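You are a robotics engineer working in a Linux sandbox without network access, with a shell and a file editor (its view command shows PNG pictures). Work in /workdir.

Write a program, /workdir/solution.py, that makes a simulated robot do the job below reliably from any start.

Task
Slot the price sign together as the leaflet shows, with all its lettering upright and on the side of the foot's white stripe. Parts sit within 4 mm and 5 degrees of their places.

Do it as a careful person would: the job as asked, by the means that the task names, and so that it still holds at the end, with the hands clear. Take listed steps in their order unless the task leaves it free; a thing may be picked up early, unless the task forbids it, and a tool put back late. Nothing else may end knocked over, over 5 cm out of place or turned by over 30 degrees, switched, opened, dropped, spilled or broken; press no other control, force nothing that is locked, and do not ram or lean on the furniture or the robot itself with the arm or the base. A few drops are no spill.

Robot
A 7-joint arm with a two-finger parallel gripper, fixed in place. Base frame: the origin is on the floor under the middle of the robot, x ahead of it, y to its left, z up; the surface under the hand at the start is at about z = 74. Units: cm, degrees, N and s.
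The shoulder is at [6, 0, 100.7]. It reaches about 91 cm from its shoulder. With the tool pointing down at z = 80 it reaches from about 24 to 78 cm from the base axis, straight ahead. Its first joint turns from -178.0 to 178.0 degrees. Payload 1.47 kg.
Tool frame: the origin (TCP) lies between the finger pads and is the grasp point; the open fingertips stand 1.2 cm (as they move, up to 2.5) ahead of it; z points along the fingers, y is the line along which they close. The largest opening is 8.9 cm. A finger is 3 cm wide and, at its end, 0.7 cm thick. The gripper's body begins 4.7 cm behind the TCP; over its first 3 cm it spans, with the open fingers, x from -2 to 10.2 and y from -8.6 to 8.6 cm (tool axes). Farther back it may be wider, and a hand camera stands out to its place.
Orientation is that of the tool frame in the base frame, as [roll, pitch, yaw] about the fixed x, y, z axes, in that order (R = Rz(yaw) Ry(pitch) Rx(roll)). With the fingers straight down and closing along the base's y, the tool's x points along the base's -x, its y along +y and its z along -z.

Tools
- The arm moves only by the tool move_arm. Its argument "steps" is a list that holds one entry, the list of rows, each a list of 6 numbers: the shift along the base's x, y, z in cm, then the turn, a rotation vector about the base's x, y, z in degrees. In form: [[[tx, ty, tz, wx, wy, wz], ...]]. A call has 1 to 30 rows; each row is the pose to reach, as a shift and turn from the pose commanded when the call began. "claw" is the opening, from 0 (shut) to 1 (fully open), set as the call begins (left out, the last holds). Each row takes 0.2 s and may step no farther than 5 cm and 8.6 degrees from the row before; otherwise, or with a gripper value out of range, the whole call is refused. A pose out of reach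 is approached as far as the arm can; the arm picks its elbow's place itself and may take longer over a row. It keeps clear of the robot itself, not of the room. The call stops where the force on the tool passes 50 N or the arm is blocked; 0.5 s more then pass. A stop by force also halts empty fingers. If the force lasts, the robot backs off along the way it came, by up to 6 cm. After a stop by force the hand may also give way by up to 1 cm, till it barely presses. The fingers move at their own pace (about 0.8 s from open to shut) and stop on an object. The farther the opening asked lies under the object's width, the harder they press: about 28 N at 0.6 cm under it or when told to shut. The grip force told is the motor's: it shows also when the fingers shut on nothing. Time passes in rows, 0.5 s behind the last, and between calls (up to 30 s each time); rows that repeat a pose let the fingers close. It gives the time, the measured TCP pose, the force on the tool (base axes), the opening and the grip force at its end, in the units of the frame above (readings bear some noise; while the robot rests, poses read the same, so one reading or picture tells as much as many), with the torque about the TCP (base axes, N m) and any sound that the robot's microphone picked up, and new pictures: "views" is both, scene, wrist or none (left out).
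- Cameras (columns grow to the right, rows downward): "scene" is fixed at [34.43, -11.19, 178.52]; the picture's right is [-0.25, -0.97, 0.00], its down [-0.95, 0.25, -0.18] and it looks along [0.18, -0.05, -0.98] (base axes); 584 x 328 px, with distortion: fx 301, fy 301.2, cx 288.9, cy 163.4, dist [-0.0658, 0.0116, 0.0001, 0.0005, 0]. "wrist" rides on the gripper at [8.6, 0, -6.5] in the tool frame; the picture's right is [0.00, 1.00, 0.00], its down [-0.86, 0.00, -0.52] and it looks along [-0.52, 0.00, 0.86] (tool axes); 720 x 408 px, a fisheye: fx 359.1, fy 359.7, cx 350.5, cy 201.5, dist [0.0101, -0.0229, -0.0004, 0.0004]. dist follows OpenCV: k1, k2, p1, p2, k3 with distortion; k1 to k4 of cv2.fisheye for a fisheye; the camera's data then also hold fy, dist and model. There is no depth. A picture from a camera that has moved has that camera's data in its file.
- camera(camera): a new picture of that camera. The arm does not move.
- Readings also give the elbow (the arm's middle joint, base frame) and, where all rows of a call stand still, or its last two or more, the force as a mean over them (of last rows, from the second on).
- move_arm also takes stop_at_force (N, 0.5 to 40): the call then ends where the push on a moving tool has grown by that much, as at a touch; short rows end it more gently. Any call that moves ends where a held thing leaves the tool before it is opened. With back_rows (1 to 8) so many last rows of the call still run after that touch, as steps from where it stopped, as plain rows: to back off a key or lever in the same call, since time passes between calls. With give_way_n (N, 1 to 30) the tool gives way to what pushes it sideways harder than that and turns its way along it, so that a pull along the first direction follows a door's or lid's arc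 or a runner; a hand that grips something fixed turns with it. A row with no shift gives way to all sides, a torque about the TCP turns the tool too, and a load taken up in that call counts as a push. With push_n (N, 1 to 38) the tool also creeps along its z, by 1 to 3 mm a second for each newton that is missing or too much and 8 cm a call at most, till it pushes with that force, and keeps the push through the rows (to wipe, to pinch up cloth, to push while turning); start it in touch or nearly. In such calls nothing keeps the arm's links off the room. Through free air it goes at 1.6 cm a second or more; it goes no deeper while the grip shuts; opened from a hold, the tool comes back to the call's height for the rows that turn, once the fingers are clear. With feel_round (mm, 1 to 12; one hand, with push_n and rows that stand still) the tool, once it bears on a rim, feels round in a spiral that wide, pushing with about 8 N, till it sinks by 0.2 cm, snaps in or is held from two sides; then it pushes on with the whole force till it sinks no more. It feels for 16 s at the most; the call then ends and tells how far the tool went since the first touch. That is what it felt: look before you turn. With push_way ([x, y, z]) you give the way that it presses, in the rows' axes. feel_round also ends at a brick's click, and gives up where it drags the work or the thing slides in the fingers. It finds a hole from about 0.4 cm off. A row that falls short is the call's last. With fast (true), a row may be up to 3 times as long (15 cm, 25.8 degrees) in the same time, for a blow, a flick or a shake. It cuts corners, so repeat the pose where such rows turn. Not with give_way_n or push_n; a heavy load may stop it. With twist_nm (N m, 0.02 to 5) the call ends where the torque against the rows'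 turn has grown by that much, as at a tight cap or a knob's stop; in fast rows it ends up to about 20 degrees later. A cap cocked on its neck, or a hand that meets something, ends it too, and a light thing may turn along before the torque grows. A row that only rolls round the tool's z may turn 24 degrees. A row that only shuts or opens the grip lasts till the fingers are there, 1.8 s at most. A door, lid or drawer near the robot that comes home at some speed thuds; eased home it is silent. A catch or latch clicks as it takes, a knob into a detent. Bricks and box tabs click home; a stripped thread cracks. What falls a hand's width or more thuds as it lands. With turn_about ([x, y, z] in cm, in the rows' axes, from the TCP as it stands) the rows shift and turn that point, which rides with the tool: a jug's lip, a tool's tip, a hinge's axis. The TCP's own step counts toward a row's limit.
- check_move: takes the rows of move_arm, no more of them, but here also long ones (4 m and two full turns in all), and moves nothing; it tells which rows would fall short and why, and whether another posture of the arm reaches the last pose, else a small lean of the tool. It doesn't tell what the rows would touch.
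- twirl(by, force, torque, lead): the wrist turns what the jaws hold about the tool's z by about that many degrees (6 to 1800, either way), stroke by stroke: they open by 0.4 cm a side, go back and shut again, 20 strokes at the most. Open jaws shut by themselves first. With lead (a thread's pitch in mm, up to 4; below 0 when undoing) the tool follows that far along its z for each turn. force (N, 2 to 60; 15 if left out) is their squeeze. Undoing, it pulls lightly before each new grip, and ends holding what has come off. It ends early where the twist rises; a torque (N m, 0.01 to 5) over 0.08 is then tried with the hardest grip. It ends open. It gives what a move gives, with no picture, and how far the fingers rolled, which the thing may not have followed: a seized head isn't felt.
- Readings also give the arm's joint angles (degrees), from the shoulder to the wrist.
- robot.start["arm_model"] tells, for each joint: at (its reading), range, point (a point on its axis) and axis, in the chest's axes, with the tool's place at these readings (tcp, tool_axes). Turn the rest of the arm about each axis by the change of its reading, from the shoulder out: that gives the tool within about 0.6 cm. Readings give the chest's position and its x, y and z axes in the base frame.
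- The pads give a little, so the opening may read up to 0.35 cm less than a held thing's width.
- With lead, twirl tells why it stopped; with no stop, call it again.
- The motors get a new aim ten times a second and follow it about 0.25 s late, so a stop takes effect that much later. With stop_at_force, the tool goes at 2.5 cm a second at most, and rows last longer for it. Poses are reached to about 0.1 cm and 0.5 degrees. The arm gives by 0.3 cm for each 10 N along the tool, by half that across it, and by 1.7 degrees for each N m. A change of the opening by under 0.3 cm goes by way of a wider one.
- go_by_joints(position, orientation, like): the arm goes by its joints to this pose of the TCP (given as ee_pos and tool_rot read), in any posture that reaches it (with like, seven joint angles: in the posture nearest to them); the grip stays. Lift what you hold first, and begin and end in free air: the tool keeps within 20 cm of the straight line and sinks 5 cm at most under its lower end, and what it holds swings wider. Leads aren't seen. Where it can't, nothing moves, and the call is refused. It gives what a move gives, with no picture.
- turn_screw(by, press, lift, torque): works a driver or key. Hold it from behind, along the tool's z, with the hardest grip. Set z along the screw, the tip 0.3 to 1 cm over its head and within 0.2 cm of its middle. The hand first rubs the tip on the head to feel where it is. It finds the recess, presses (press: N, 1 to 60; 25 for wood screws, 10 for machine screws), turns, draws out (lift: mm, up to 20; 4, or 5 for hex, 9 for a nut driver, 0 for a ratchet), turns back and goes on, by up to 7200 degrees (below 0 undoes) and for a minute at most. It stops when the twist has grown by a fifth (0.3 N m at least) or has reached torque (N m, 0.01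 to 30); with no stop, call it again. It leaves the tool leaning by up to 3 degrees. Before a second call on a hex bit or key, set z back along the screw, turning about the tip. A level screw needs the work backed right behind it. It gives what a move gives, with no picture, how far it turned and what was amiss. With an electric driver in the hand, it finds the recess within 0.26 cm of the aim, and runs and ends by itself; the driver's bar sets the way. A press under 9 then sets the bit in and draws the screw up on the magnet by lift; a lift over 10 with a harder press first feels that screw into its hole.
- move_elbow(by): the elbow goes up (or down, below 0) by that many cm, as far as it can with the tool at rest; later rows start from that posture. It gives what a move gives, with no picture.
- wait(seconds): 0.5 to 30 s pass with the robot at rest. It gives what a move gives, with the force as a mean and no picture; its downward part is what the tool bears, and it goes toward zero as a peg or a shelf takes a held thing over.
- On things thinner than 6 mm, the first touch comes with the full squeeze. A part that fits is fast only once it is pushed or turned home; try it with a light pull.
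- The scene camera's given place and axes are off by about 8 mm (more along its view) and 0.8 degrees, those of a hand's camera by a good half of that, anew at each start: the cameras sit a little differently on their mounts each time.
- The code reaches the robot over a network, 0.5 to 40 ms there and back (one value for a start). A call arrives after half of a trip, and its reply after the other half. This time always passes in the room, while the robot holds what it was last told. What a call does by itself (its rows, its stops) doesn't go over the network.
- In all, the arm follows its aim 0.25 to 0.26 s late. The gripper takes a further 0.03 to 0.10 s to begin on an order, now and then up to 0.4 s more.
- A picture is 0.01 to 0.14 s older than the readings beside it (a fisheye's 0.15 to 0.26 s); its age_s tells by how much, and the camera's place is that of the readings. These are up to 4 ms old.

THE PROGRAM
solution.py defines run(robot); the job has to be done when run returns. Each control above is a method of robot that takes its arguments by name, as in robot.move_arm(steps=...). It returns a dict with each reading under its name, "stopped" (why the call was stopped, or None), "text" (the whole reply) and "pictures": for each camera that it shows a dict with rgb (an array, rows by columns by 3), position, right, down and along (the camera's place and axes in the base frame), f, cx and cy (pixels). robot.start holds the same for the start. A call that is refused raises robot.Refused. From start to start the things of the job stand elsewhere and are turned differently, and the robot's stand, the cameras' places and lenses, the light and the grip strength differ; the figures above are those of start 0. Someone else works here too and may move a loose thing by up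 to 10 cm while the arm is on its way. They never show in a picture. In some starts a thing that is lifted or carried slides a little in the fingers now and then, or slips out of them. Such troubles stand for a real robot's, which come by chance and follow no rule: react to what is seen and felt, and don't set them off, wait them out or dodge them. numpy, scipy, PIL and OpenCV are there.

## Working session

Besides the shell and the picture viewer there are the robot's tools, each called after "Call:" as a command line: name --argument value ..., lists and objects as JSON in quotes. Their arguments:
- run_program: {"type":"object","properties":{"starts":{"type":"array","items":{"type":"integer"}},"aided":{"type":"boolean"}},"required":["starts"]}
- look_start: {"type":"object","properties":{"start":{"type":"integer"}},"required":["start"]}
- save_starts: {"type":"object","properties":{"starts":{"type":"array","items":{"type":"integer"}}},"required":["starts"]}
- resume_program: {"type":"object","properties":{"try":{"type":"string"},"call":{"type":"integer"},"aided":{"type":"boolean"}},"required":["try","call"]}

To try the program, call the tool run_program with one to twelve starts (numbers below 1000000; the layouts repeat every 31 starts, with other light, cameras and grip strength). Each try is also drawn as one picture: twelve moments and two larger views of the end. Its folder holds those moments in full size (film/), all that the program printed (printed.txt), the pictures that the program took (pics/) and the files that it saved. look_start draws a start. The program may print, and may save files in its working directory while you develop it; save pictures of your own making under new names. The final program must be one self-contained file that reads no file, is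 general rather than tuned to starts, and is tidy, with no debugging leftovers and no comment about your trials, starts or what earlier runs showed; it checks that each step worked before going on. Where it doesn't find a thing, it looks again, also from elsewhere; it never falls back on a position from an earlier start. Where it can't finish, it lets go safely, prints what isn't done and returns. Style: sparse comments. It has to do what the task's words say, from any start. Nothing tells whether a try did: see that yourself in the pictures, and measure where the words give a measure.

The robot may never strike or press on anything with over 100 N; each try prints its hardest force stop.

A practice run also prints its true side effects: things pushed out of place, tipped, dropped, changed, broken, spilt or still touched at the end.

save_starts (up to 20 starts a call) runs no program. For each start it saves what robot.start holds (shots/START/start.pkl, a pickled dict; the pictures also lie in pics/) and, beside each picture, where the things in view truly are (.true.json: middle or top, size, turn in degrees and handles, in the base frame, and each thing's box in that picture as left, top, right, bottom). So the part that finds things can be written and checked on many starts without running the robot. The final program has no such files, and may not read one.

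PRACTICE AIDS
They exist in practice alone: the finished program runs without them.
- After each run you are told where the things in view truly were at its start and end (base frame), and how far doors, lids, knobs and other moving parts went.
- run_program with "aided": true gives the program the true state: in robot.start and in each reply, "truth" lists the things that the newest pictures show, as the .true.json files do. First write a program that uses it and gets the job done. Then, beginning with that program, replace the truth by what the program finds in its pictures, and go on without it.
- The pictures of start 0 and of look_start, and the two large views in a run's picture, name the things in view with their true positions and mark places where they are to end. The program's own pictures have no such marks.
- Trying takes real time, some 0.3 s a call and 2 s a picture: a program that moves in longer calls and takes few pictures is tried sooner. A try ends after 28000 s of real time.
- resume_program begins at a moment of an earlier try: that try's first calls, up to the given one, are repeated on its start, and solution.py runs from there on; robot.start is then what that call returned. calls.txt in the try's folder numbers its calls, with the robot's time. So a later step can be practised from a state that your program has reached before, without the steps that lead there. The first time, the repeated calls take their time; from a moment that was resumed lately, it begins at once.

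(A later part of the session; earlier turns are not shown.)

```bash
cd /workdir && cat src/c_search.py src/d_arm.py src/e_scene.py
```

```text
CELL = 0.4
AREA_X, AREA_Y = np.arange(22, 90, CELL), np.arange(-76, 40, CELL)
ON_TABLE = (3, 3, 0, 0, 0, 6)


def footprint_map(views, colour, heights, boxes=()):
    """For each table cell, how well an upright column there shows the colour in all views."""
    cells = grid(AREA_X, AREA_Y)
    total, weight = np.full(len(cells), 3e-6), np.full(len(cells), 1e-5)
    for view in views:
        columns = [np.c_[cells, np.full(len(cells), z)] for z in heights]
        trust = view.sees(columns[-1], boxes) / ((columns[-1] - view.pose[:3, 3]) ** 2).sum(1)
        total += trust * np.min([view.colour_at(colour, column) for column in columns], 0)
        weight += trust
    return (total / weight).reshape(len(AREA_X), -1).astype(np.float32)


def blank_out(chart, boxes, margin, value):
    for pose, half in boxes:
        corners = apply(pose, grid(*[(-h - margin, h + margin) for h in half]))
        cells = np.round((corners[:, 1::-1] - [AREA_Y[0], AREA_X[0]]) / CELL).astype(np.int32)
        cv2.fillConvexPoly(chart, cv2.convexHull(cells), value)


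def rectangles(chart, half, count):
    """The best places (x, y, yaw) for a rectangle on the chart, with nothing like it just around."""
    size = int((norm(half) + 2) / CELL)
    offsets = grid(*[np.arange(-size, size + 1) * CELL] * 2)
    best, yaws = np.full(chart.shape, -1.0), np.zeros(chart.shape)
    for yaw in np.arange(0, 180, 3 if max(half) > 10 else 5):
        outside = (abs(offsets @ turn("z", yaw)[:2, :2]) - half).max(1).reshape(2 * size + 1, -1)
        inner, ring = np.clip(0.5 - outside / CELL, 0, 1), (outside > 0.6) & (outside < 1.6)
        score = cv2.filter2D(chart, -1, (inner / inner.sum() - ring / ring.sum()).astype(np.float32))
        yaws[score > best] = yaw
        best = np.maximum(best, score)
    for _ in range(count):
        i, j = np.unravel_index(best.argmax(), best.shape)
        if best[i, j] < 0.2:
            return
        yield AREA_X[i], AREA_Y[j], yaws[i, j]
        cv2.circle(best, (int(j), int(i)), int(max(2.5, max(half) / 2) / CELL), -1.0, -1)


def search(views, shape, attitude, floor, taken, count=4):
    """Fits of the shape resting in this attitude at height floor, away from the boxes already taken."""
    extent = abs(attitude[:3, :3]) @ shape.half
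    top = floor + 2 * extent[2]
    chart = footprint_map(views, shape.colour, (max(floor + 0.2, top - 2.9), top - 0.2))
    blank_out(chart, [(pose, half) for pose, half in taken if pose[2, 3] + half[2] > floor + 1.2], 0.3, 0.1)
    for x, y, yaw in rectangles(chart, extent[:2], count):
        for along in (0, TENON, -TENON) if shape is UPRIGHT else (0,):
            pose = shift(x, y, floor + extent[2]) @ turn("z", yaw) @ attitude @ shift(z=along)
            fit = Fit([(shape, ALONE)], pose, views, ON_TABLE, 1.2, taken)
            yield fit
            if fit.match > 0.65:
                break


def face_marks(view, shape, pose, boxes):
    """How strongly the face on the part's -y stands out as lettered; None if this view doesn't tell."""
    width = min(6.0, shape.half[0] - 1.1)
    across, heights = np.arange(-width, width, 0.1), np.arange(-0.9, 1.2, 0.1)
    points = apply(pose, grid(across, [-shape.half[1] - 0.01], heights))
    middle = points.mean(0)
    along, up = view.project(middle + pose[:3, [0, 2]].T) - view.project(middle)
    if (view.sees(points, list(boxes) + [(pose, shape.half)]).mean() < 0.98
            or abs(along[0] * up[1] - along[1] * up[0]) < 4.5 * max(norm(along), norm(up))):
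        return None
    tone = view.sample(view.tones(), view.project(points))[:, 2].reshape(len(across), -1)
    return float(np.percentile(abs(tone - np.median(tone, 0)), 96))


def hand_points(opening):
    """Points on the hand in the tool frame, each standing for a ball: (points, radii)."""
    side, tip = opening / 2, finger_reach(opening)
    groups = [
        (grid((-1.15, 0, 1.15), (-side - 0.35, side + 0.35), np.linspace(0, tip - 0.35, 3)), 0.35),
        (grid((-0.7, 0.7), (-side - 1.0, side + 1.0), (-1.2, -2.4)), 0.9),
        (grid((-1, 1), (-side - 2.6, side + 2.6), (-4.2, -6.0)), 1.4),
        (grid((-1.7, 0, 1.7), (-3.2, 0, 3.2), (-8.6, -11, -13.5)), 2.1),
        (grid((5, 7, 9), (-1, 1), (-7.6, -9.8)), 2.0),
        (grid([0], [0], np.arange(-17, -28, -2.5)), 5.0),
    ]
    return np.vstack([p for p, _ in groups]), np.concatenate([np.full(len(p), r) for p, r in groups])


def gap_to(points, radii, boxes):
    gap = 99.0
    for pose, half in boxes:
        beyond = abs(apply(inv(pose), points)) - half
        gap = min(gap, (norm(np.maximum(beyond, 0), axis=1) + np.minimum(beyond.max(1), 0) - radii).min())
    return gap


class Arm:
    def __init__(self, robot, camera):
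        self.robot, self.camera = robot, camera
        model = robot.start["arm_model"]
        self.zero, self.range = np.array(model["at"]), np.array(model["range"])
        self.pivots, self.axes = np.array(model["point"]), np.array(model["axis"])
        self.axes /= norm(self.axes, axis=1)[:, None]
        self.chest, self.home = shift(*robot.start["chest position"]), shift(*model["tcp"])
        self.chest[:3, :3], self.home[:3, :3] = np.array(robot.start["chest axes"]).T, np.array(model["tool_axes"]).T
        self.shoulder = apply(self.chest, self.pivots[1])
        self.span = norm(self.pivots[3] - self.pivots[1]) + norm(self.pivots[5] - self.pivots[3])
        self.wrist = apply(inv(self.home), self.pivots[5])
        self.load = np.zeros((0, 3))
        self.ceiling = TABLE + 21.5
        self.read(robot.start)
        self.aim = self.tool

    def read(self, reply):
        self.tool = shift(*reply["ee_pos"])
        self.tool[:3, :3] = Rotation.from_euler("xyz", reply["tool_rot"], degrees=True).as_matrix()
        self.joints, self.opening = np.array(reply["joint angles"]), reply["gripper_width"]
        self.force = np.array(reply.get("mean force", reply["force"]))
        self.stopped = reply["stopped"]
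        if self.stopped:
            self.aim = self.tool
        return reply

    def forward(self, joints):
        rotation, origin, pivots, axes = self.chest[:3, :3], self.chest[:3, 3], [], []
        turns = Rotation.from_rotvec(self.axes * (joints - self.zero)[:, None], degrees=True).as_matrix()
        for step, pivot, axis in zip(turns, self.pivots, self.axes):
            pivots.append(rotation @ pivot + origin)
            axes.append(rotation @ axis)
            origin, rotation = origin + rotation @ (pivot - step @ pivot), rotation @ step
        pose = shift(*origin)
        pose[:3, :3] = rotation
        return pose @ self.home, np.array(pivots), np.array(axes)

    def solve(self, tool, joints):
        for _ in range(40):
            pose, pivots, axes = self.forward(joints)
            error = np.r_[tool[:3, 3] - pose[:3, 3], np.radians(turn_between(pose, tool)) * 30]
            if norm(error) < 0.03:
                return joints
            jacobian = np.vstack([np.cross(axes, pose[:3, 3] - pivots).T, axes.T * 30])
            step = np.degrees(jacobian.T @ np.linalg.solve(jacobian @ jacobian.T + np.eye(6), error))
            joints = np.clip(joints + step * min(1, 25 / abs(step).max()), self.range[:, 0] + 8, self.range[:, 1] - 8)
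        return None

    def slack(self, tool):
        """How much farther (cm) the arm could stretch at this pose."""
        local = apply(inv(tool), self.shoulder)
        return self.span - np.hypot(norm(local[:2]) - norm(self.wrist[:2]), local[2] - self.wrist[2])

    def strain(self, joints):
        middle, half = self.range.mean(1), np.ptp(self.range, axis=1) / 2
        return (2 * (((joints - middle) / half) ** 6).sum() + (joints[2] / 130) ** 2 + (joints[4] / 250) ** 2
                + 0.4 * np.exp(-(joints[5] / 18) ** 2) + max(0, -15 - joints[1]) / 8
                + max(0, joints[3] - 155) / 6 + max(0, 24 - joints[3]))

    def link_points(self, joints):
        pivots = self.forward(joints)[1]
        return np.linspace(pivots[3], pivots[5], 7), np.full(7, 6.5)

    def posture(self, tool, boxes=()):
        """The easiest joint angles for this pose and their cost; (None, inf) if there are none."""
        best = None, np.inf
        if self.slack(tool) < 0.2:
            return best
        bearing = heading_of(tool[:3, 3] - self.shoulder)
        for swivel, roll in itertools.product((-45, 0, 45), (-110, 0, 110)):
            joints = self.solve(tool, np.array([bearing - swivel, 15, swivel, 100, 0, 65, roll]))
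            if joints is not None:
                points, radii = self.link_points(joints)
                gap = min(gap_to(points, radii, boxes), (points[:, 2] - radii).min() - self.camera.table)
                cost = self.strain(joints) + abs(joints - self.joints).max() / 900 + max(0, 3 - gap)
                best = min(best, (joints, cost), key=lambda option: option[1])
        return best

    def outline(self, tool):
        points, radii = hand_points(self.opening)
        return apply(tool, np.vstack([points, self.load])), np.r_[radii, np.zeros(len(self.load))]

    def headroom(self, tool):
        points, radii = self.outline(tool)
        return (points[:, 2] - radii).min() - self.ceiling

    def depth_at_back(self, points, radii):
        """How far these balls reach into the back of the table, where the leaflet and the glasses stand."""
        limit = np.interp(points[:, 1], AREA_Y, self.camera.back) + 0.3 * (points[:, 2] - self.camera.table)
        return (points[:, 0] + radii - limit).max()

    def within_reach(self, tool, slack):
        inward = np.r_[(self.shoulder - tool[:3, 3])[:2], 0]
        for _ in range(120):
            if self.slack(tool) >= slack:
                break
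            tool = shift(*inward / norm(inward) * 0.25) @ tool
        return tool

    def ladder(self, tool):
        """Poses from this one up to the travelling height, drawn in only as far as the reach needs."""
        rise, slack = max(0.0, 0.5 - self.headroom(tool)), min(self.slack(tool), 3.0)
        heights = np.linspace(0, rise, int(rise / 4) + 2)[1:]
        return [self.within_reach(shift(z=h) @ tool, min(3.0, slack + 0.15 * h)) for h in heights]

    def send(self, rows, opening=None, look=False, **options):
        if opening is not None:
            options["claw"] = float(np.clip(opening / 8.88, 0, 1))
        if look:
            options["views"] = "wrist"
        reply = self.read(self.robot.move_arm(steps=[[[float(v) for v in row] for row in rows]], **options))
        return View(self.camera, reply["pictures"]["wrist"], self.tool, self.opening) if look else None

    def move(self, *path, guard=None, rest=0, opening=None, look=False, pace=4.5):
        """Go straight through these poses. With a guard (N) a touch ends the move, else it is trouble."""
        poses, last = [], self.aim
        for pose in path:
            step, angle = pose[:3, 3] - last[:3, 3], turn_between(last, pose)
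            count = max(1, int(np.ceil(max(norm(step) / pace, norm(angle) / 8))))
            poses += [placed(spin(angle * k / count) @ last, last[:3, 3] + step * k / count) for k in range(1, count + 1)]
            last = pose
        poses += [last] * (2 if look else rest)
        view, options = None, {"stop_at_force": guard} if guard else {}
        for first in range(0, len(poses), 30):
            rows = [np.r_[p[:3, 3] - self.aim[:3, 3], turn_between(self.aim, p)] for p in poses[first:first + 30]]
            self.aim = poses[first:first + 30][-1]
            view = self.send(rows, opening, look and first + 30 >= len(poses), **options)
            if self.stopped:
                if guard and "force" in self.stopped:
                    break
                raise Trouble("the arm was stopped: " + self.stopped)
        return view

    def feel(self, pose, guard, pace=4.5):
        """Go to this pose; True if something is in the way. A stop counts once it recurs in the same place."""
        for attempt in range(5):
            before = self.tool
            self.move(pose, guard=guard, pace=pace)
            if not self.stopped or (attempt and apart(before, self.tool)[0] < 0.15):
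                break
        return bool(self.stopped)

    def slide(self, offset, **options):
        return self.move(shift(*offset) @ self.aim, **options)

    def settle(self, target, point=(0, 0, 0), tolerance=0.06):
        """Trim the aim till this point of the tool frame is where the target pose puts it."""
        point = np.array(point, float)
        for _ in range(4):
            error, angle = apply(target, point) - apply(self.tool, point), turn_between(self.tool, target)
            if norm(angle) > 0.55:
                self.move(placed(spin(angle) @ self.aim, self.aim[:3, 3] + target[:3, 3] - self.tool[:3, 3]), rest=1)
            elif norm(error[:2]) > tolerance or abs(error[2]) > 0.12:
                self.slide(error, rest=1)
            else:
                return

    def grip(self, opening, look=False):
        return self.send([np.zeros(6)] * 2, opening, look)

    def rise(self, opening=None):
        if self.headroom(self.aim) < 0:
            self.move(*self.ladder(self.aim), opening=opening)

    def swing(self, goal, splits=4):
        """Change the posture at travelling height, by way of raised postures where the way would sag."""
        tools = [self.forward(joints)[0] for joints in np.linspace(self.joints, goal, 13)]
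        line = np.linspace(tools[0][:3, 3], tools[-1][:3, 3], 13)
        heights = [tool[2, 3] for tool in tools]
        clear = (min(map(self.headroom, tools[1:])) > -1.3 and min(heights) > min(heights[0], heights[-1]) - 3
                 and norm([tool[:3, 3] for tool in tools] - line, axis=1).max() < 14
                 and max(self.depth_at_back(*self.outline(tool)) for tool in tools[1:-1]) < 2)
        if clear or not splits:
            angles = Rotation.from_matrix(tools[-1][:3, :3]).as_euler("xyz", degrees=True)
            try:
                self.aim, before = tools[-1], self.aim
                self.read(self.robot.go_by_joints(position=tools[-1][:3, 3].tolist(), orientation=angles.tolist(),
                                                  like=goal.tolist()))
                if self.stopped:
                    raise Trouble("the arm was stopped: " + self.stopped)
                return
            except self.robot.Refused:
                self.aim = before
                if not splits:
                    return self.move(tools[-1])
        via = tools[6]
        via = shift(z=max(0.0, line[6, 2] - via[2, 3], 1.5 - self.headroom(via))) @ via
        via = self.within_reach(shift(x=-max(0.0, self.depth_at_back(*self.outline(via)))) @ via, 4)
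        middle = self.solve(via, (self.joints + goal) / 2)
        if middle is None:
            raise Trouble("the arm found no way")
        self.swing(middle, splits - 1)
        self.swing(goal, splits - 1)

    def travel(self, tool, joints=None, opening=None, look=False):
        """Up, over and down to this pose."""
        joints = self.posture(tool)[0] if joints is None else joints
        self.rise(opening)
        ladder = self.ladder(tool)
        for pose in [tool] + ladder:
            joints = joints if joints is None else self.solve(pose, joints)
        if joints is None:
            raise Trouble("a pose is out of reach")
        self.swing(joints)
        return self.move(*ladder[-2::-1], tool, opening=opening, look=look)


LETTERED = ("name", "price", "header")


class Part:
    """A loose part has a pose; one that sits in the sign also has a place, its pose on the foot."""

    def __init__(self, name, shape, kind):
        self.name, self.shape, self.kind = name, shape, kind
        self.pose = self.place = None
        self.facing_known = False

    @property
    def boxes(self):
        return [] if self.pose is None else [(self.pose, half) for half in self.shape.boxes[:2]]


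class Scene:
    def __init__(self, camera):
        self.camera = camera
        self.foot, self.header = Part("foot", FOOT, "foot"), Part("header", HEADER, "header")
        self.uprights = [Part("upright", UPRIGHT, "upright") for _ in MORTISES]
        self.slats = [Part(f"{colour} {kind} slat", Shape(colour, half, 0.2), kind)
                      for colour in ROWS for kind, half in SLAT_HALVES.items()]
        self.rests = {kind: Part(f"{kind} slat rest", shape, "rest") for kind, shape in RESTS.items()}
        self.parts = [self.foot, *self.slats, *self.rests.values(), self.header, *self.uprights]
        self.free = None

    @property
    def seated(self):
        return [part for part in self.parts if part.place is not None]

    def boxes(self, *without):
        return [box for part in self.parts if part not in without for box in part.boxes]

    def put(self, part, pose):
        part.pose = pose
        if part is self.foot:
            for other in self.seated:
                other.pose = None if pose is None else pose @ other.place

    def fit(self, part, views, reach, pose=None, screens=()):
        """Fit a loose part, or the foot with all that sits on it, near the given or the known pose."""
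        riders = self.seated if part is self.foot else []
        pieces = [(part.shape, ALONE)] + [(rider.shape, rider.place) for rider in riders]
        boxes = self.boxes(part, *riders) + list(screens)
        return Fit(pieces, part.pose if pose is None else pose, views, ON_TABLE, reach, boxes)

    def confirm(self, part, views, screens=()):
        for reach in (0.4, 1.2):
            fit = self.fit(part, views, reach, screens=screens)
            if fit.good:
                self.put(part, fit.pose)
                return True
        return False

    def glimpses(self, part, pose, views, reach):
        """The edges of a part in each view that shows it, however badly the views agree."""
        freedom = (2, 2, 2 if reach > 0.5 else 0.05, 0, 0, 3)
        fits = [Fit([(part.shape, ALONE)], pose, [view], freedom, reach, self.boxes(part)) for view in views]
        return [fit.found[0] for fit in fits if fit.good]

    def calibrate(self, views, reaches):
        for reach in reaches:
            sightings = [(part, self.glimpses(part, part.pose, views, reach)) for part in self.parts
                         if part.pose is not None and part.kind != "rest"]
            calibrate(self.camera, [(part, edges) for part, edges in sightings if edges])

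    def get_bearings(self, views):
        """Learn the camera's colour cast from the table and its mount from the foot."""
        points = grid(np.arange(36.0, 78), np.arange(-55.0, 12), [TABLE])
        tones = np.vstack([view.sample(view.tones(), view.project(points[view.sees(points)])) for view in views])
        self.camera.cast = np.median(tones[tones[:, 0] < np.percentile(tones[:, 0], 60)], 0)

        def support(pose):
            return sum(edges["weight"].sum() for edges in self.glimpses(self.foot, pose, views, 1.5))

        self.foot.pose = max((fit.pose for fit in self.candidates(self.foot, views)), key=support, default=None)
        self.calibrate(views, (1.5, 1.0, 0.6))
        self.foot.pose = None

    def chart_table(self, views):
        """Mark the table that is free of other things, and where these begin at its back."""
        chart = footprint_map(views, "table", [self.camera.table], [(pose, half + 0.5) for pose, half in self.boxes()])
        taken = cv2.medianBlur(np.uint8(chart < 0.25), 3)
        blank_out(chart, self.boxes(), 2.5, 1.0)
        self.free = cv2.erode(np.uint8(chart > 0.5) & 1 - taken, np.ones((5, 5), np.uint8)) > 0
        solid = cv2.morphologyEx(taken, cv2.MORPH_OPEN, np.ones((5, 5), np.uint8)) & (AREA_X > 72)[:, None]
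        front = np.where(solid, AREA_X[:, None], 86.5).min(0).clip(73, 86.5)
        self.camera.back = cv2.erode(front[None], np.ones((1, 11), np.uint8))[0] - 0.5

    def update(self, views, parts, screens=()):
        """Confirm these parts where they were believed to be, and search for those that aren't there."""
        lost = [part for part in parts if part.pose is None or not self.confirm(part, views, screens)]
        for part in lost:
            self.put(part, None)
        for part in lost + lost:
            if part.pose is None:
                self.find(part, views)
        return [part for part in lost if part.pose is None]

    def candidates(self, part, views):
        table, others = self.camera.table, self.boxes(part)
        if part.kind == "rest":
            for slat, slot in itertools.product(self.slats, (-1, 0, 1)):
                if part is self.rests[slat.kind] and slat.pose is not None and slat.place is None:
                    pose = slat.pose @ shift(y=slot * SLOT_PITCH)
                    yield self.fit(part, views, 0.3, placed(pose, [*pose[:2, 3], table + part.shape.half[2]]))
        elif part.kind == "foot" and self.seated:
            for found, way in itertools.product(search(views, FOOT, ALONE, table, others), (ALONE, ABOUT)):
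                yield self.fit(part, views, 1.2, found.pose @ way)
        else:
            attitude = turn("x", 90) if part.kind == "upright" else ALONE
            yield from search(views, part.shape, attitude, table + (SLOT_FLOOR if part.kind in BAYS else 0), others)
            for slat, slot in itertools.product(self.slats, (-2, -1, 1, 2)):
                if slat.kind == part.kind and slat.pose is not None and slat.place is None:
                    yield self.fit(part, views, 0.3, slat.pose @ shift(y=slot * SLOT_PITCH))

    def find(self, part, views):
        fit = max(self.candidates(part, views), key=lambda fit: fit.merit, default=None)
        if fit is None or not fit.good:
            return
        pose = fit.pose
        if part is self.foot and not self.seated:
            pose = min((pose, pose @ ABOUT), key=lambda way: self.hole_tone(way, views))
        self.put(part, pose)
        part.facing_known = part.kind not in LETTERED

    def hole_tone(self, foot, views):
        """Brightness where the middle mortise would be, against the wood beside it."""
        points = apply(foot, grid([MORTISES[0]], (0, -2, 2), [FOOT.half[2]]))
        tones = [view.sample(view.tones(), view.project(points))[:, 2] for view in views if view.sees(points).all()]
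        return np.mean([tone[0] - tone[1:].mean() for tone in tones] or [0])

    def marks(self, part, views):
        """How strongly the part's front and its back are lettered; None for a face that isn't seen."""
        strengths = [[face_marks(view, part.shape, part.pose @ way, self.boxes(part)) for view in views]
                     for way in (ALONE, ABOUT)]
        return [max((s for s in face if s is not None), default=None) for face in strengths]

    def read_facings(self, views):
        for part in self.parts:
            if part.pose is not None and not part.facing_known:
                front, back = [mark or 0 for mark in self.marks(part, views)]
                if max(front, back) > 0.33 and abs(front - back) > 0.15:
                    part.pose, part.facing_known = part.pose @ (ALONE if front > back else ABOUT), True
```

```bash
cd /workdir && cat src/f_plan.py
```

```text
Grip = namedtuple("Grip", "pose width cost seats")
Goal = namedtuple("Goal", "pose depth seat")
Plan = namedtuple("Plan", "cost grip rock opening joints")


def hand_at(heading, lean, x, z):
    return turn("z", heading) @ shift(x, 0, z) @ turn("y", lean) @ DOWN


def grips(part):
    """Poses of the tool in the part's frame; with some of them the part can't go into the sign."""
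    length, thickness, _ = 2 * part.shape.half
    if part.kind == "upright":
        for end, heading, lean in itertools.product((ALONE, turn("x", 180)), (0, 90, 180, 270), (45, 55, 35)):
            width, depth = (length, thickness) if heading % 180 else (thickness, length)
            height = 2.45 * np.cos(np.radians(lean)) + 1.5 * np.sin(np.radians(lean)) + 0.2
            yield Grip(end @ hand_at(heading, lean - 90, depth / 2 - height, 4), width, 0.6 * (lean != 45), True)
    elif part.kind == "header":
        for heading, lean, x in itertools.product((0, 180), (0, 15, 30), (0, -4, 4)):
            yield Grip(hand_at(heading, lean, x, 1.8), thickness, lean / 20 + abs(x), x == 0)
    else:
        for heading, lean in itertools.product((0, 180), (0, 12)):
            yield Grip(hand_at(heading, lean, 0, 3.1), thickness, lean / 8, True)
        for heading, lean in itertools.product((90, 270), (0, 20, 35)) if part.kind == "price" else ():
            yield Grip(hand_at(heading, lean, 0, 1.9), length, lean / 40, False)


def rockings(part, grip):
    """A standing part can be tipped a little toward the robot by the closing fingers."""
    yield ALONE, 0
    if part.kind != "upright" and grip.width < part.shape.half[0]:
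        for angle in (-9, -5, 5, 9):
            yield shift(z=-1.8) @ turn("x", angle) @ shift(z=1.8), abs(angle) / 5


def seat_goals(part, foot, place):
    top = FOOT.half[2] + 2 * UPRIGHT.half[2] + TENON
    depth = top - place[2, 3] + part.shape.half[2] if part.kind in BAYS else TENON
    ways = (ALONE, ABOUT, turn("x", 180), turn("y", 180)) if part.kind == "upright" else (ALONE,)
    return [Goal(foot @ place @ way, depth, True) for way in ways]


def stop_short(part, goal, tool):
    """How far above its seat a slat has to be let go, because the hand doesn't fit between the uprights."""
    if not goal.seat or part.kind not in BAYS:
        return 0.0
    tenon_tops = goal.pose[2, 3] - part.shape.half[2] + goal.depth
    return max(0.0, tenon_tops - 6.0 + 5 * norm(tool[:2, 2]) - tool[2, 3])


class Planner:
    def __init__(self, arm, scene):
        self.arm, self.scene = arm, scene

    def awkwardness(self, tool, lift, opening, boxes):
        """Cost of having the hand at this pose and this much above it; inf if it can't be there."""
        slack = min(self.arm.slack(tool), self.arm.slack(shift(z=lift) @ tool))
        if tool[2, 2] > -0.5 or slack < 0.3:
            return np.inf
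        points, radii = hand_points(opening)
        points = apply(tool, points)
        lowest = (points[:, 2] - radii).min() - self.scene.camera.table
        if lowest < 0.1 or self.arm.depth_at_back(points, radii) > 0:
            return np.inf
        gap = gap_to(points, radii, boxes)
        return np.inf if gap < 0.1 else 2 * max(0, 1.2 - gap) + max(0, 1.8 - slack) + max(0, slack - 38) / 3

    def goal_cost(self, part, goal, hand, width):
        tool = goal.pose @ hand
        short = stop_short(part, goal, tool)
        boxes = [] if goal.seat and part.kind in BAYS else self.scene.boxes(part)
        return self.awkwardness(shift(z=short) @ tool, goal.depth + 0.6 - short, width + 1.4, boxes)

    def choose_goal(self, part, goals, hand, width):
        """The easiest of these goals with this hold: (cost, goal, joints above it)."""
        best = np.inf, None, None
        rough = sorted(((self.goal_cost(part, goal, hand, width), goal) for goal in goals), key=lambda g: g[0])
        for cost, goal in rough[:6]:
            if cost < best[0]:
                joints, strain = self.arm.posture(shift(z=goal.depth + 0.6) @ goal.pose @ hand, self.scene.boxes(part))
                best = min(best, (cost + strain, goal, joints), key=lambda option: option[0])
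        return best

    def rough_plans(self, part, pose, goals, extra_boxes=()):
        boxes, plans = self.scene.boxes(part) + list(extra_boxes), []
        for grip in grips(part):
            picks = [(self.awkwardness(pose @ rock @ grip.pose, 1.5, grip.width + gape, boxes) + cost + 1.2 * (gape < 2),
                      rock, min(8.8, grip.width + gape))
                     for rock, cost in rockings(part, grip) for gape in ((2.4, 1.3) if not cost else (2.6,))]
            cost, rock, opening = min(picks, key=lambda pick: pick[0])
            if cost < np.inf:
                cost += min([self.goal_cost(part, goal, grip.pose, grip.width)
                             for goal in goals if grip.seats or not goal.seat], default=np.inf)
            if cost < np.inf:
                plans.append(Plan(cost + grip.cost, grip, rock, opening, None))
        return sorted(plans, key=lambda plan: plan.cost)

    def plan(self, part, goals):
        """The easiest way to take the part so that it can be brought to one of these goals, or None."""
        best, boxes = None, self.scene.boxes(part)
        for plan in self.rough_plans(part, part.pose, goals)[:8]:
            if best and plan.cost > best.cost:
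                break
            tool = part.pose @ plan.rock @ plan.grip.pose
            joints, strain = self.arm.posture(tool, boxes)
            points, radii = hand_points(plan.opening)
            on_the_way = min(gap_to(apply(pose, points), radii, boxes) for pose in self.arm.ladder(tool))
            cost = plan.cost + strain + self.choose_goal(part, goals, plan.grip.pose, plan.grip.width)[0]
            if on_the_way > 0 and cost < (best.cost if best else np.inf):
                best = plan._replace(cost=cost, joints=joints)
        return best

    def spots(self, part, keep_clear=()):
        """Free places where the part can be set down, the handiest first."""
        scene, half, found = self.scene, part.shape.half, []
        if part.kind in BAYS:
            slats = [box for slat in scene.slats if slat is not part for box in slat.boxes]
            for rest, slot, way in itertools.product(scene.rests.values(), (-1, 0, 1), (ALONE, ABOUT)):
                if rest.pose is not None and rest.shape.half[0] > half[0] - 1:
                    pose = rest.pose @ shift(0, slot * SLOT_PITCH, SLOT_FLOOR + half[2] - rest.shape.half[2]) @ way
                    if gap_to(pose[None, :3, 3], 0, slats) > 3 and self.arm.slack(pose @ hand_at(0, 0, 0, 3.1)) > 3:
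                        found.append((0, Goal(pose, 1.0, False)))
            return [goal for _, goal in found]
        boxes = scene.boxes(part) + list(keep_clear)
        attitudes = [turn("z", 90) @ turn("x", 90) @ turn("z", roll) for roll in (0, 90, 180, 270)]
        for x, y, yaw in grid(np.arange(38.0, 66, 4), np.arange(-44.0, 20, 4), np.arange(0, 360, 30)):
            line = apply(shift(x, y, scene.camera.table + 1) @ turn("z", yaw), grid(np.linspace(-1, 1, 9) * half.max(), [0], [0]))
            gap = gap_to(line, 1.5, boxes)
            if gap > 3 and self.on_free_table(line):
                for attitude in attitudes if part.kind == "upright" else [ALONE]:
                    height = scene.camera.table + abs(attitude[2, :3]) @ half
                    found.append((max(0, 8 - gap) + norm([x, y] - part.pose[:2, 3]) / 15,
                                  Goal(shift(x, y, height) @ turn("z", yaw) @ attitude, 0.0, False)))
        return [goal for _, goal in sorted(found, key=lambda spot: spot[0])[:40]]

    def on_free_table(self, points):
        """Whether the first look round showed bare table, or only the sign's own parts, at these points."""
        cells = np.round((points[:, :2] - [AREA_X[0], AREA_Y[0]]) / CELL).astype(int)
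        inside = ((cells >= 0) & (cells < self.scene.free.shape)).all()
        return inside and self.scene.free[cells[:, 0], cells[:, 1]].all()

    def viewpoint(self, point, azimuths, slant, distance):
        """The easiest pose from which the camera looks at the point, heading along one of these azimuths."""
        best, options = (np.inf, None, None), []
        for azimuth, roll in itertools.product(azimuths, range(0, 360, 45)):
            eye = shift(*point) @ turn("z", azimuth) @ turn("y", 180 - slant) @ turn("z", roll)
            for extra in range(0, 21, 2):
                tool = eye @ shift(z=-distance - extra) @ inv(EYE)
                if self.arm.headroom(tool) > 0:
                    break
            if self.arm.slack(tool) > 2 and tool[2, 2] < -0.3 and self.arm.depth_at_back(*self.arm.outline(tool)) < 0:
                options.append((extra / 10 + 0.4 * abs(np.sin(np.radians(roll))) + apart(tool, self.arm.tool)[1] / 150, tool))
        for cost, tool in sorted(options, key=lambda option: option[0])[:10]:
            if cost < best[0]:
                joints, strain = self.arm.posture(tool, self.scene.boxes())
                best = min(best, (cost + strain, tool, joints), key=lambda option: option[0])
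        return best[1:]
```

```bash
cd /workdir && cat src/g_job.py
```

```text
WIDE = 8.9
TOURS = (
    (((60, 14, 118), 0, 31), ((58, -34, 118), 0, 31), ((55, -36, 106), -90, 0), ((50, 10, 106), 70, 0)),
    (((44, 20, 112), 30, 35), ((64, -10, 112), 0, 31), ((42, -40, 112), -40, 35), ((40, -8, 114), -70, 20)),
    (((56, 0, 124), -90, 31), ((52, -46, 114), -20, 25), ((52, 28, 114), 40, 25)),
)
TRIES = 5


class Job:
    def __init__(self, robot):
        self.camera = Camera()
        self.arm, self.scene = Arm(robot, self.camera), Scene(self.camera)
        self.planner = Planner(self.arm, self.scene)
        self.held = self.hold = self.bias = self.width = None
        slats = [([slat], shift(BAYS[slat.kind], 0, FOOT.half[2] + (2 * (i // 2) + 1) * slat.shape.half[2]))
                 for i, slat in enumerate(self.scene.slats)]
        self.steps = [(self.scene.uprights, shift(x, 0, FOOT.half[2] + UPRIGHT.half[2])) for x in MORTISES]
        self.steps += slats + [([self.scene.header], shift(z=FOOT.half[2] + 2 * UPRIGHT.half[2] + HEADER.half[2]))]

    # Looking

    @property
    def screens(self):
        return [(self.arm.tool @ self.hold, half) for half in self.held.shape.boxes[:2]] if self.held else []

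    def look_from(self, position, heading, lean):
        tool = turn("z", heading + 180) @ turn("y", lean) @ DOWN
        tool = self.arm.within_reach(placed(tool, position - tool[:3, :3] @ EYE[:3, 3]), 3)
        if self.scene.free is not None:
            tool = self.arm.within_reach(shift(z=max(0.0, 0.5 - self.arm.headroom(tool))) @ tool, 3)
        return self.arm.travel(tool, opening=None if self.held else WIDE, look=True)

    def look_at(self, point, azimuths, slant, distance):
        tool, joints = self.planner.viewpoint(point, azimuths, slant, distance)
        return [] if tool is None else [self.arm.travel(tool, joints, None if self.held else WIDE, look=True)]

    def survey(self):
        """Look round till every part is found."""
        scene = self.scene
        for tour in TOURS:
            views = [self.look_from(*stop) for stop in tour]
            if scene.free is None:
                scene.get_bearings(views)
            lost = scene.update(views, [p for p in scene.parts if p.place is None and p is not self.held], self.screens)
            if scene.free is None and scene.foot.pose is not None:
                x, y, _ = scene.foot.pose[:3, 3]
                close = [self.look_from((min(x, 66), y, self.camera.table + 21), heading, 31) for heading in (70, -70)]
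                scene.calibrate(views + close, (0.6, 0.3))
                lost = scene.update(views, lost)
                scene.chart_table(views)
            scene.read_facings(views)
            note('survey', [(p.name[:8], None if p.pose is None else (p.pose[:3, 3], round(heading_of(p.pose[:2, 0])))) for p in scene.parts])
            note('mount', self.camera.mount[:3, 3], turn_between(ALONE, self.camera.mount), self.camera.table)
            if all(part.kind == "rest" for part in lost):
                return
        if scene.foot.pose is None:
            raise Trouble("the foot is not to be found")

    def read_facing(self, part):
        for aside, way in itertools.product((0, 35), (0, 180)):
            if part.facing_known:
                return
            front = heading_of(part.pose[:2, 1] * np.sign(part.pose[:2, 1] @ part.pose[:2, 3]))
            views = self.look_at(part.pose[:3, 3], [front + way + aside, front + way - aside - 15], 38, 26)
            if views and not self.scene.confirm(part, views):
                raise Trouble(f"the {part.name} is no longer where it was")
            self.scene.read_facings(views)
        if not part.facing_known:
            raise Trouble(f"the lettering of the {part.name} can't be made out")

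    def see_held(self, view, hold):
        """Fit the held part, which can only slide and swivel between the pads."""
        best, boxes = None, self.scene.boxes()
        for reach, angle in ((0.15, 0), (0.7, 0), (1.0, -8), (1.0, 8), (1.5, -20), (1.5, 20)):
            pose = view.tool @ turn("y", angle) @ hold
            fit = Fit([(self.held.shape, ALONE)], pose, [view], (0.5, 0.1, 1, 0.3, 6, 0.3), reach, boxes, view.tool)
            best = fit if best is None or fit.match > best.match + 0.1 else best
            if best.match > 0.75:
                break
        note('held', self.held.name, best.change, f'{best.seen:.0f} {best.match:.2f} {best.tint:.2f} px {best.pixels_from(view.tool @ hold):.1f}')
        return best

    def check_hold(self, view):
        """Follow the held part if it has slid in the fingers."""
        if abs(self.arm.opening - self.width) > 0.35:
            raise Trouble(f"the {self.held.name} is out of the fingers")
        before = inv(self.bias) @ self.hold
        fit = self.see_held(view, before)
        if fit.good and fit.pixels_from(view.tool @ before) > 4:
            note('SLID', apart(view.tool @ before, fit.pose))
            self.hold = self.bias @ inv(view.tool) @ fit.pose
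            self.arm.load = apply(self.hold, self.held.shape.corners)

    # Taking and putting

    def take(self, part, goals):
        """Pick the part up with a hold that suits one of the goals; False if there is no such hold."""
        arm = self.arm
        for _ in range(3):
            plan = self.planner.plan(part, goals)
            if plan is None:
                return False
            note('plan', part.name, round(plan.cost, 2), plan.grip.pose[:3, 2], plan.grip.pose[:3, 3], turn_between(ALONE, plan.rock), plan.opening, plan.joints)
            planned, tool = part.pose, part.pose @ plan.rock @ plan.grip.pose
            back, up = {"header": (7, 19), "upright": (0, 8)}.get(part.kind, (0, 6.5))
            lookout = shift(*tool[:2, 0] * back, up) @ tool
            lookout = arm.within_reach(lookout, min(2.0, arm.slack(tool)))
            view = arm.travel(lookout, plan.joints, plan.opening, look=True)
            if not self.scene.confirm(part, [view]):
                raise Trouble(f"the {part.name} is no longer where it was")
            distance, angle = apart(planned, part.pose)
            note('hover', part.pose[:3, 3] - planned[:3, 3], angle)
            if distance < 0.5 and angle < 3:
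                break
        pose = part.pose @ plan.rock
        tool = pose @ plan.grip.pose
        above = arm.within_reach(tool @ shift(z=-4) if part.kind != "upright" else shift(z=4) @ tool, 0.3)
        arm.move(above)
        arm.settle(above, tolerance=0.15)
        if arm.feel(shift(z=0.15) @ tool, 4):
            arm.move(above)
            raise Trouble(f"the fingers met something on the way to the {part.name}")
        arm.settle(tool)
        view = arm.grip(0, look=True)
        if abs(arm.opening - plan.grip.width) > 0.15 + 0.03 * plan.grip.width:
            arm.grip(plan.opening)
            arm.move(above)
            raise Trouble(f"the fingers did not get the {part.name} squarely")
        self.held, self.width, part.pose = part, arm.opening, None
        self.hold = self.squared(inv(arm.tool) @ pose)
        self.bias = ALONE
        fit = self.see_held(view, self.hold)
        if fit.good:
            seen = inv(view.tool) @ fit.pose
            distance, angle = apart(seen, self.hold)
            if distance < 0.4 and angle < 3:
                self.bias = self.hold @ inv(seen)
            else:
                self.hold = self.squared(seen)
        arm.load = apply(self.hold, part.shape.corners)
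        arm.slide(pose[:3, :3] @ [0, 0, 1.5] if part.kind in BAYS else (0, 0, 1.5), pace=1)
        return True

    @staticmethod
    def squared(hold):
        """The hold as the closed pads force it: centred between them and flat against them."""
        axis = hold[:3, abs(hold[1, :3]).argmax()]
        hold = spin(np.degrees(np.cross(axis, [0, np.sign(axis[1]), 0]))) @ hold
        return shift(y=-hold[1, 3]) @ hold

    def tip_over(self, goal):
        """The held part's lowest middle point in the tool frame, and its offset from where the goal has it."""
        down = -goal.pose[2, :3] * np.max(self.held.shape.boxes, 0)
        tip = apply(self.hold, down)
        return tip, apply(self.arm.tool, tip) - apply(goal.pose, down)

    def lookout(self, goal, joints):
        """A pose beside the socket's mouth from which the held part doesn't hide the sign."""
        arm = self.arm
        tool = arm.within_reach(shift(z=goal.depth + 3) @ goal.pose @ inv(self.hold), 0.5)
        ways = [-tool[:2, 2]] if self.held.kind == "upright" else [goal.pose[:2, 1], -goal.pose[:2, 1]]
        for way in sorted(ways, key=lambda way: way @ tool[:2, 3]) if goal.seat else ():
            path = [shift(*way / norm(way) * step) @ tool for step in (3, 5.5, 8)]
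            if (arm.slack(path[-1]) > 0.5 and arm.solve(path[-1], joints) is not None
                    and arm.depth_at_back(*arm.outline(path[-1])) < 0
                    and all(gap_to(*arm.outline(pose), self.scene.boxes()) > 0.8 for pose in path)):
                return path[-1]
        return tool

    def sight(self, goals, near):
        """Go to the easiest of the goals and check the hold and the sign from beside it."""
        arm, scene = self.arm, self.scene
        for attempt in range(3):
            _, goal, joints = self.planner.choose_goal(self.held, goals(), inv(self.hold), self.width)
            if goal is None:
                raise Trouble(f"the {self.held.name} can't be brought to its place")
            lookout = self.lookout(goal, joints)
            if near and not attempt and apart(arm.tool, lookout)[1] < 30:
                view = arm.move(placed(lookout, [*arm.aim[:2, 3], lookout[2, 3]]), lookout, look=True)
            else:
                view = arm.travel(lookout, joints, look=True)
            self.check_hold(view)
            if not goal.seat:
                return goal
            before = scene.foot.pose
            fit = scene.fit(scene.foot, [view], 0.3, screens=self.screens)
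            note('sign', fit.change, f'{fit.seen:.0f} {fit.match:.2f} {fit.tint:.2f}')
            if fit.good and (near or apart(before, fit.pose)[0] > 0.25):
                scene.put(scene.foot, fit.pose)
            if fit.good or attempt:
                return goal._replace(pose=scene.foot.pose @ inv(before) @ goal.pose)
            self.find_sign()

    def put(self, goals):
        """Carry the held part to the easiest of the goals, lower it in and let go. goals is a function."""
        arm, part = self.arm, self.held
        step = 0.22 if part.kind in BAYS else 0.4
        for attempt, offset in enumerate([(0, 0), (0, 0), (0, 1), (0, -1), (1, 0), (-1, 0), (0, 2), (0, -2)]):
            goal = self.sight(goals, attempt > 0)
            goal = goal._replace(pose=shift(*goal.pose[:3, :2] @ offset * step) @ goal.pose)
            above = shift(z=goal.depth + 0.6) @ goal.pose @ inv(self.hold)
            if self.lower(goal, above):
                arm.grip(min(8.8, self.width + (1.2 if part.kind in BAYS else 2)))
                self.held, arm.load = None, np.zeros((0, 3))
                part.pose = goal.pose
                arm.slide((0, 0, max(3.5, above[2, 3] - arm.aim[2, 3])))
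                return
            arm.slide((0, 0, above[2, 3] + 1 - arm.aim[2, 3]))
        raise Trouble(f"the {part.name} would not go in")

    def lower(self, goal, above):
        """Feel the held part down into its socket; False if it stands on the rim, binds or misses."""
        arm = self.arm
        arm.move(above)
        arm.settle(above, self.tip_over(goal)[0], 0.05)
        halts = []
        while len(halts) < 5 and not (len(halts) > 2 and halts[-3] - halts[-1] < 0.04):
            short = stop_short(self.held, goal, goal.pose @ inv(self.hold))
            height = self.tip_over(goal)[1][2]
            if goal.depth and height > goal.depth + 0.2:
                arm.slide((0, 0, -1.3), guard=3.5, pace=0.25)
            elif height > short + 1.2:
                arm.slide((0, 0, short + 0.7 - height), guard=4)
            else:
                arm.slide((0, 0, (short or -0.6) - height), guard=5 if goal.seat else 2.5, pace=0.3, rest=2 * bool(short))
            height = self.tip_over(goal)[1][2]
            note('lower', self.tip_over(goal)[1], arm.force, bool(arm.stopped))
            if height < short + 0.25 and (arm.stopped or short):
                return bool(arm.stopped) or norm(arm.force[:2]) < 2.5
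            if height < -0.4:
                return False
            if arm.stopped:
                halts.append(height)
                view = arm.slide((0, 0, -0.3), rest=3, look=len(halts) == 2)
                note('  push', arm.force)
                arm.slide((*np.clip(arm.force[:2] * 0.05, -0.15, 0.15), 0.15), rest=1)
                if view:
                    self.check_hold(view)
        return False

    def find_sign(self):
        foot = self.scene.foot
        views = self.look_at(foot.pose[:3, 3], range(0, 360, 45), 15, 40)
        if self.scene.update(views, [foot], self.screens):
            self.survey()

    def set_aside(self, part, spots):
        if not self.take(part, spots):
            raise Trouble(f"the {part.name} is out of reach")
        self.put(lambda: spots)

    # The foot

    def sign_cost(self, foot):
        """How awkward the steps that are left would be with the foot at this pose."""
        worst = 0
        for parts, place in self.steps[len(self.scene.seated):][::-1]:
            part = parts[0]
            worst = max(worst, min(grip.cost + self.planner.goal_cost(part, goal, grip.pose, grip.width)
                                   for goal in seat_goals(part, foot, place) for grip in grips(part) if grip.seats))
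            if worst == np.inf:
                break
        return worst

    def hook(self, foot, side):
        """The tool with a finger corner at the mouth of each of the two close mortises."""
        return foot @ shift(BAYS["price"], 0, FOOT.half[2]) @ hand_at(side, 45, 0, 0) @ shift(1.5, 0, -finger_reach(6.7))

    def foot_moves(self, boxes):
        """Poses to which the foot can be drawn with nothing in its way, the nearest first."""
        foot = self.scene.foot.pose
        toward = heading_of(self.arm.shoulder - foot[:3, 3])
        rim = FOOT.edges[FOOT.edges[:, 0, 2] == FOOT.half[2], 0][::2] * [1, 1, 0]
        least = min(1.2, gap_to(apply(foot, rim), 0, boxes) - 0.3)
        moves = grid(np.arange(2.0, 24, 1.5), (0, -25, 25, -50, 50, -85, 85, 180), (0, -12, 12, -25, 25))
        for distance, way, yaw in sorted(moves, key=lambda move: move[0] + abs(move[2]) / 5):
            step = (turn("z", toward + way) @ shift(distance))[:3, 3]
            path = [shift(*step * k) @ foot @ turn("z", yaw * k) for k in (0.25, 0.5, 0.75, 1)]
            if (self.arm.slack(path[-1] @ shift(7.75, 0, 24) @ DOWN) > -3 and self.planner.on_free_table(apply(path[-1], rim * 0.8))
                    and all(gap_to(apply(pose, rim), least, boxes) > 0 for pose in path)):
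                yield path[-1]

    def better_foot_pose(self, boxes):
        for pose in self.foot_moves(boxes):
            short = pose[:3, 3] - self.scene.foot.pose[:3, 3]
            if self.sign_cost(shift(*-1.5 * short / norm(short)) @ pose) < 0.2 and self.sign_cost(pose) < 0.2:
                return pose
        return None

    def draw_foot_near(self):
        scene, arm, planner = self.scene, self.arm, self.planner
        for _ in range(4):
            cost = self.sign_cost(scene.foot.pose)
            note('sign cost', cost)
            if cost < 0.6 or scene.seated:
                return
            boxes = scene.boxes(scene.foot)
            target = self.better_foot_pose(boxes)
            if target is None:
                target = self.better_foot_pose(scene.boxes(scene.foot, scene.header))
                if target is None:
                    return
                self.set_aside(scene.header, planner.spots(scene.header, [(target, FOOT.half + 2)]))
                continue
            note('drag to', target[:3, 3], heading_of(target[:2, 0]))
            side = min((90, -90), key=lambda side: sum(
                planner.awkwardness(self.hook(pose, side), 2, 6.7, boxes) + arm.posture(self.hook(pose, side))[1]
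                for pose in (scene.foot.pose, target)))
            view = arm.travel(arm.within_reach(shift(z=12) @ self.hook(scene.foot.pose, side), 1), opening=6.7, look=True)
            before = scene.foot.pose
            if not scene.confirm(scene.foot, [view]) or apart(before, scene.foot.pose)[0] > 1:
                raise Trouble("the foot is no longer where it was")
            above = shift(z=0.8) @ self.hook(scene.foot.pose, side)
            arm.move(above)
            arm.settle(above)
            arm.slide((0, 0, -2.2), guard=3, pace=0.4)
            if arm.stopped and arm.tool[2, 3] < above[2, 3] - 1.3:
                arm.grip(5.7)
                grasp = arm.aim
                arm.move(target @ inv(scene.foot.pose) @ arm.aim, guard=20, pace=0.6)
                scene.put(scene.foot, arm.tool @ inv(grasp) @ scene.foot.pose)
                arm.grip(6.7)
            arm.slide((0, 0, 3))
            self.find_sign()

    # The steps

    def fetch(self, parts, place):
        """End with one of these parts in the hand, held so that it can go to its place."""
        scene, planner = self.scene, self.planner
        for _ in range(3):
            loose = [part for part in parts if part.place is None and part.pose is not None]
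            if not loose:
                raise Trouble(f"the {parts[0].name} is not to be found")
            goals = seat_goals(loose[0], scene.foot.pose, place)
            costs = [getattr(planner.plan(part, goals), "cost", np.inf) for part in loose] if loose[1:] else [0]
            if loose[1:]:
                costs = [cost + gap_to(part.pose[None, :3, 3], 0, scene.foot.boxes) / 10 for cost, part in zip(costs, loose)]
            part = loose[int(np.argmin(costs))]
            self.read_facing(part)
            if self.take(part, goals):
                return part
            self.set_aside(part, [spot for spot in planner.spots(part) if planner.rough_plans(part, spot.pose, goals)][:8])
        raise Trouble(f"the {parts[0].name} can't be taken")

    def misfit(self, part, views):
        """The part's shift and turn from its place, in the foot's axes; None if it isn't seen near there."""
        freedom = (0.5, 0.2, 2, 3, 3, 1) if part.kind not in BAYS else (0.2, 0.03, 2, 0.5, 3, 0.3)
        for reach in (0.3, 1.0):
            fit = Fit([(part.shape, ALONE)], part.pose, views, freedom, reach, self.scene.boxes(part), self.scene.foot.pose)
            note('inspect', part.name, fit.change, f'{fit.seen:.0f} {fit.match:.2f} {fit.tint:.2f}')
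            if fit.good:
                return fit.change
        return None

    def inspect(self, parts):
        """Look at the sign and return those of these parts that don't sit in their places."""
        scene, foot = self.scene, self.scene.foot
        for slant, asides in ((40, (0, -25, 25)), (28, (-45, 45))):
            azimuths = heading_of(foot.pose[:2, 1]) + grid((0, 180), asides).sum(1)
            views = self.look_at(apply(foot.pose, np.array([0, 0, 8.0])), azimuths, slant, 32)
            if not scene.confirm(foot, views):
                self.find_sign()
                continue
            note('foot', foot.pose[:3, 3], round(heading_of(foot.pose[:2, 0]), 1))
            misfits = [self.misfit(part, views) for part in parts]
            parts = [part for part, off in zip(parts, misfits) if off is None or norm(off[:3]) > 0.3 or norm(off[3:5]) > 3]
            if not parts:
                break
        return parts

    def install(self, parts, place):
        scene = self.scene
        if not self.held:
            self.draw_foot_near()
        part = self.held or self.fetch(parts, place)
        self.put(lambda: seat_goals(part, scene.foot.pose, place))
        part.place = place
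        scene.put(scene.foot, scene.foot.pose)
        self.arm.ceiling = max(self.arm.ceiling, part.pose[2, 3] + part.shape.boxes[-1][2] + 2.5)
        faults = self.inspect(scene.seated if part is scene.header else [p for p in scene.seated if p is part or p.kind == "upright"])
        if faults:
            print("FAULTS", [p.name for p in faults])

    def recover(self):
        arm = self.arm
        if self.held:
            arm.send([np.zeros(6)] * 2)
            if abs(arm.opening - self.width) > 0.35:
                self.held, arm.load = None, np.zeros((0, 3))
        self.survey()

    def run(self):
        troubles = 0
        while len(self.scene.seated) < len(self.steps):
            try:
                if troubles % 2 or self.scene.free is None:
                    troubles += troubles % 2
                    self.recover()
                self.install(*self.steps[len(self.scene.seated)])
            except Trouble as trouble:
                print("Trouble:", trouble, [r['clock'] for _, _, r in self.arm.robot.log if 'clock' in r][-1])
                troubles += 1 + troubles % 2
                if troubles > 6:
                    return
        print("done")


def run(robot):
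    Job(robot).run()
```

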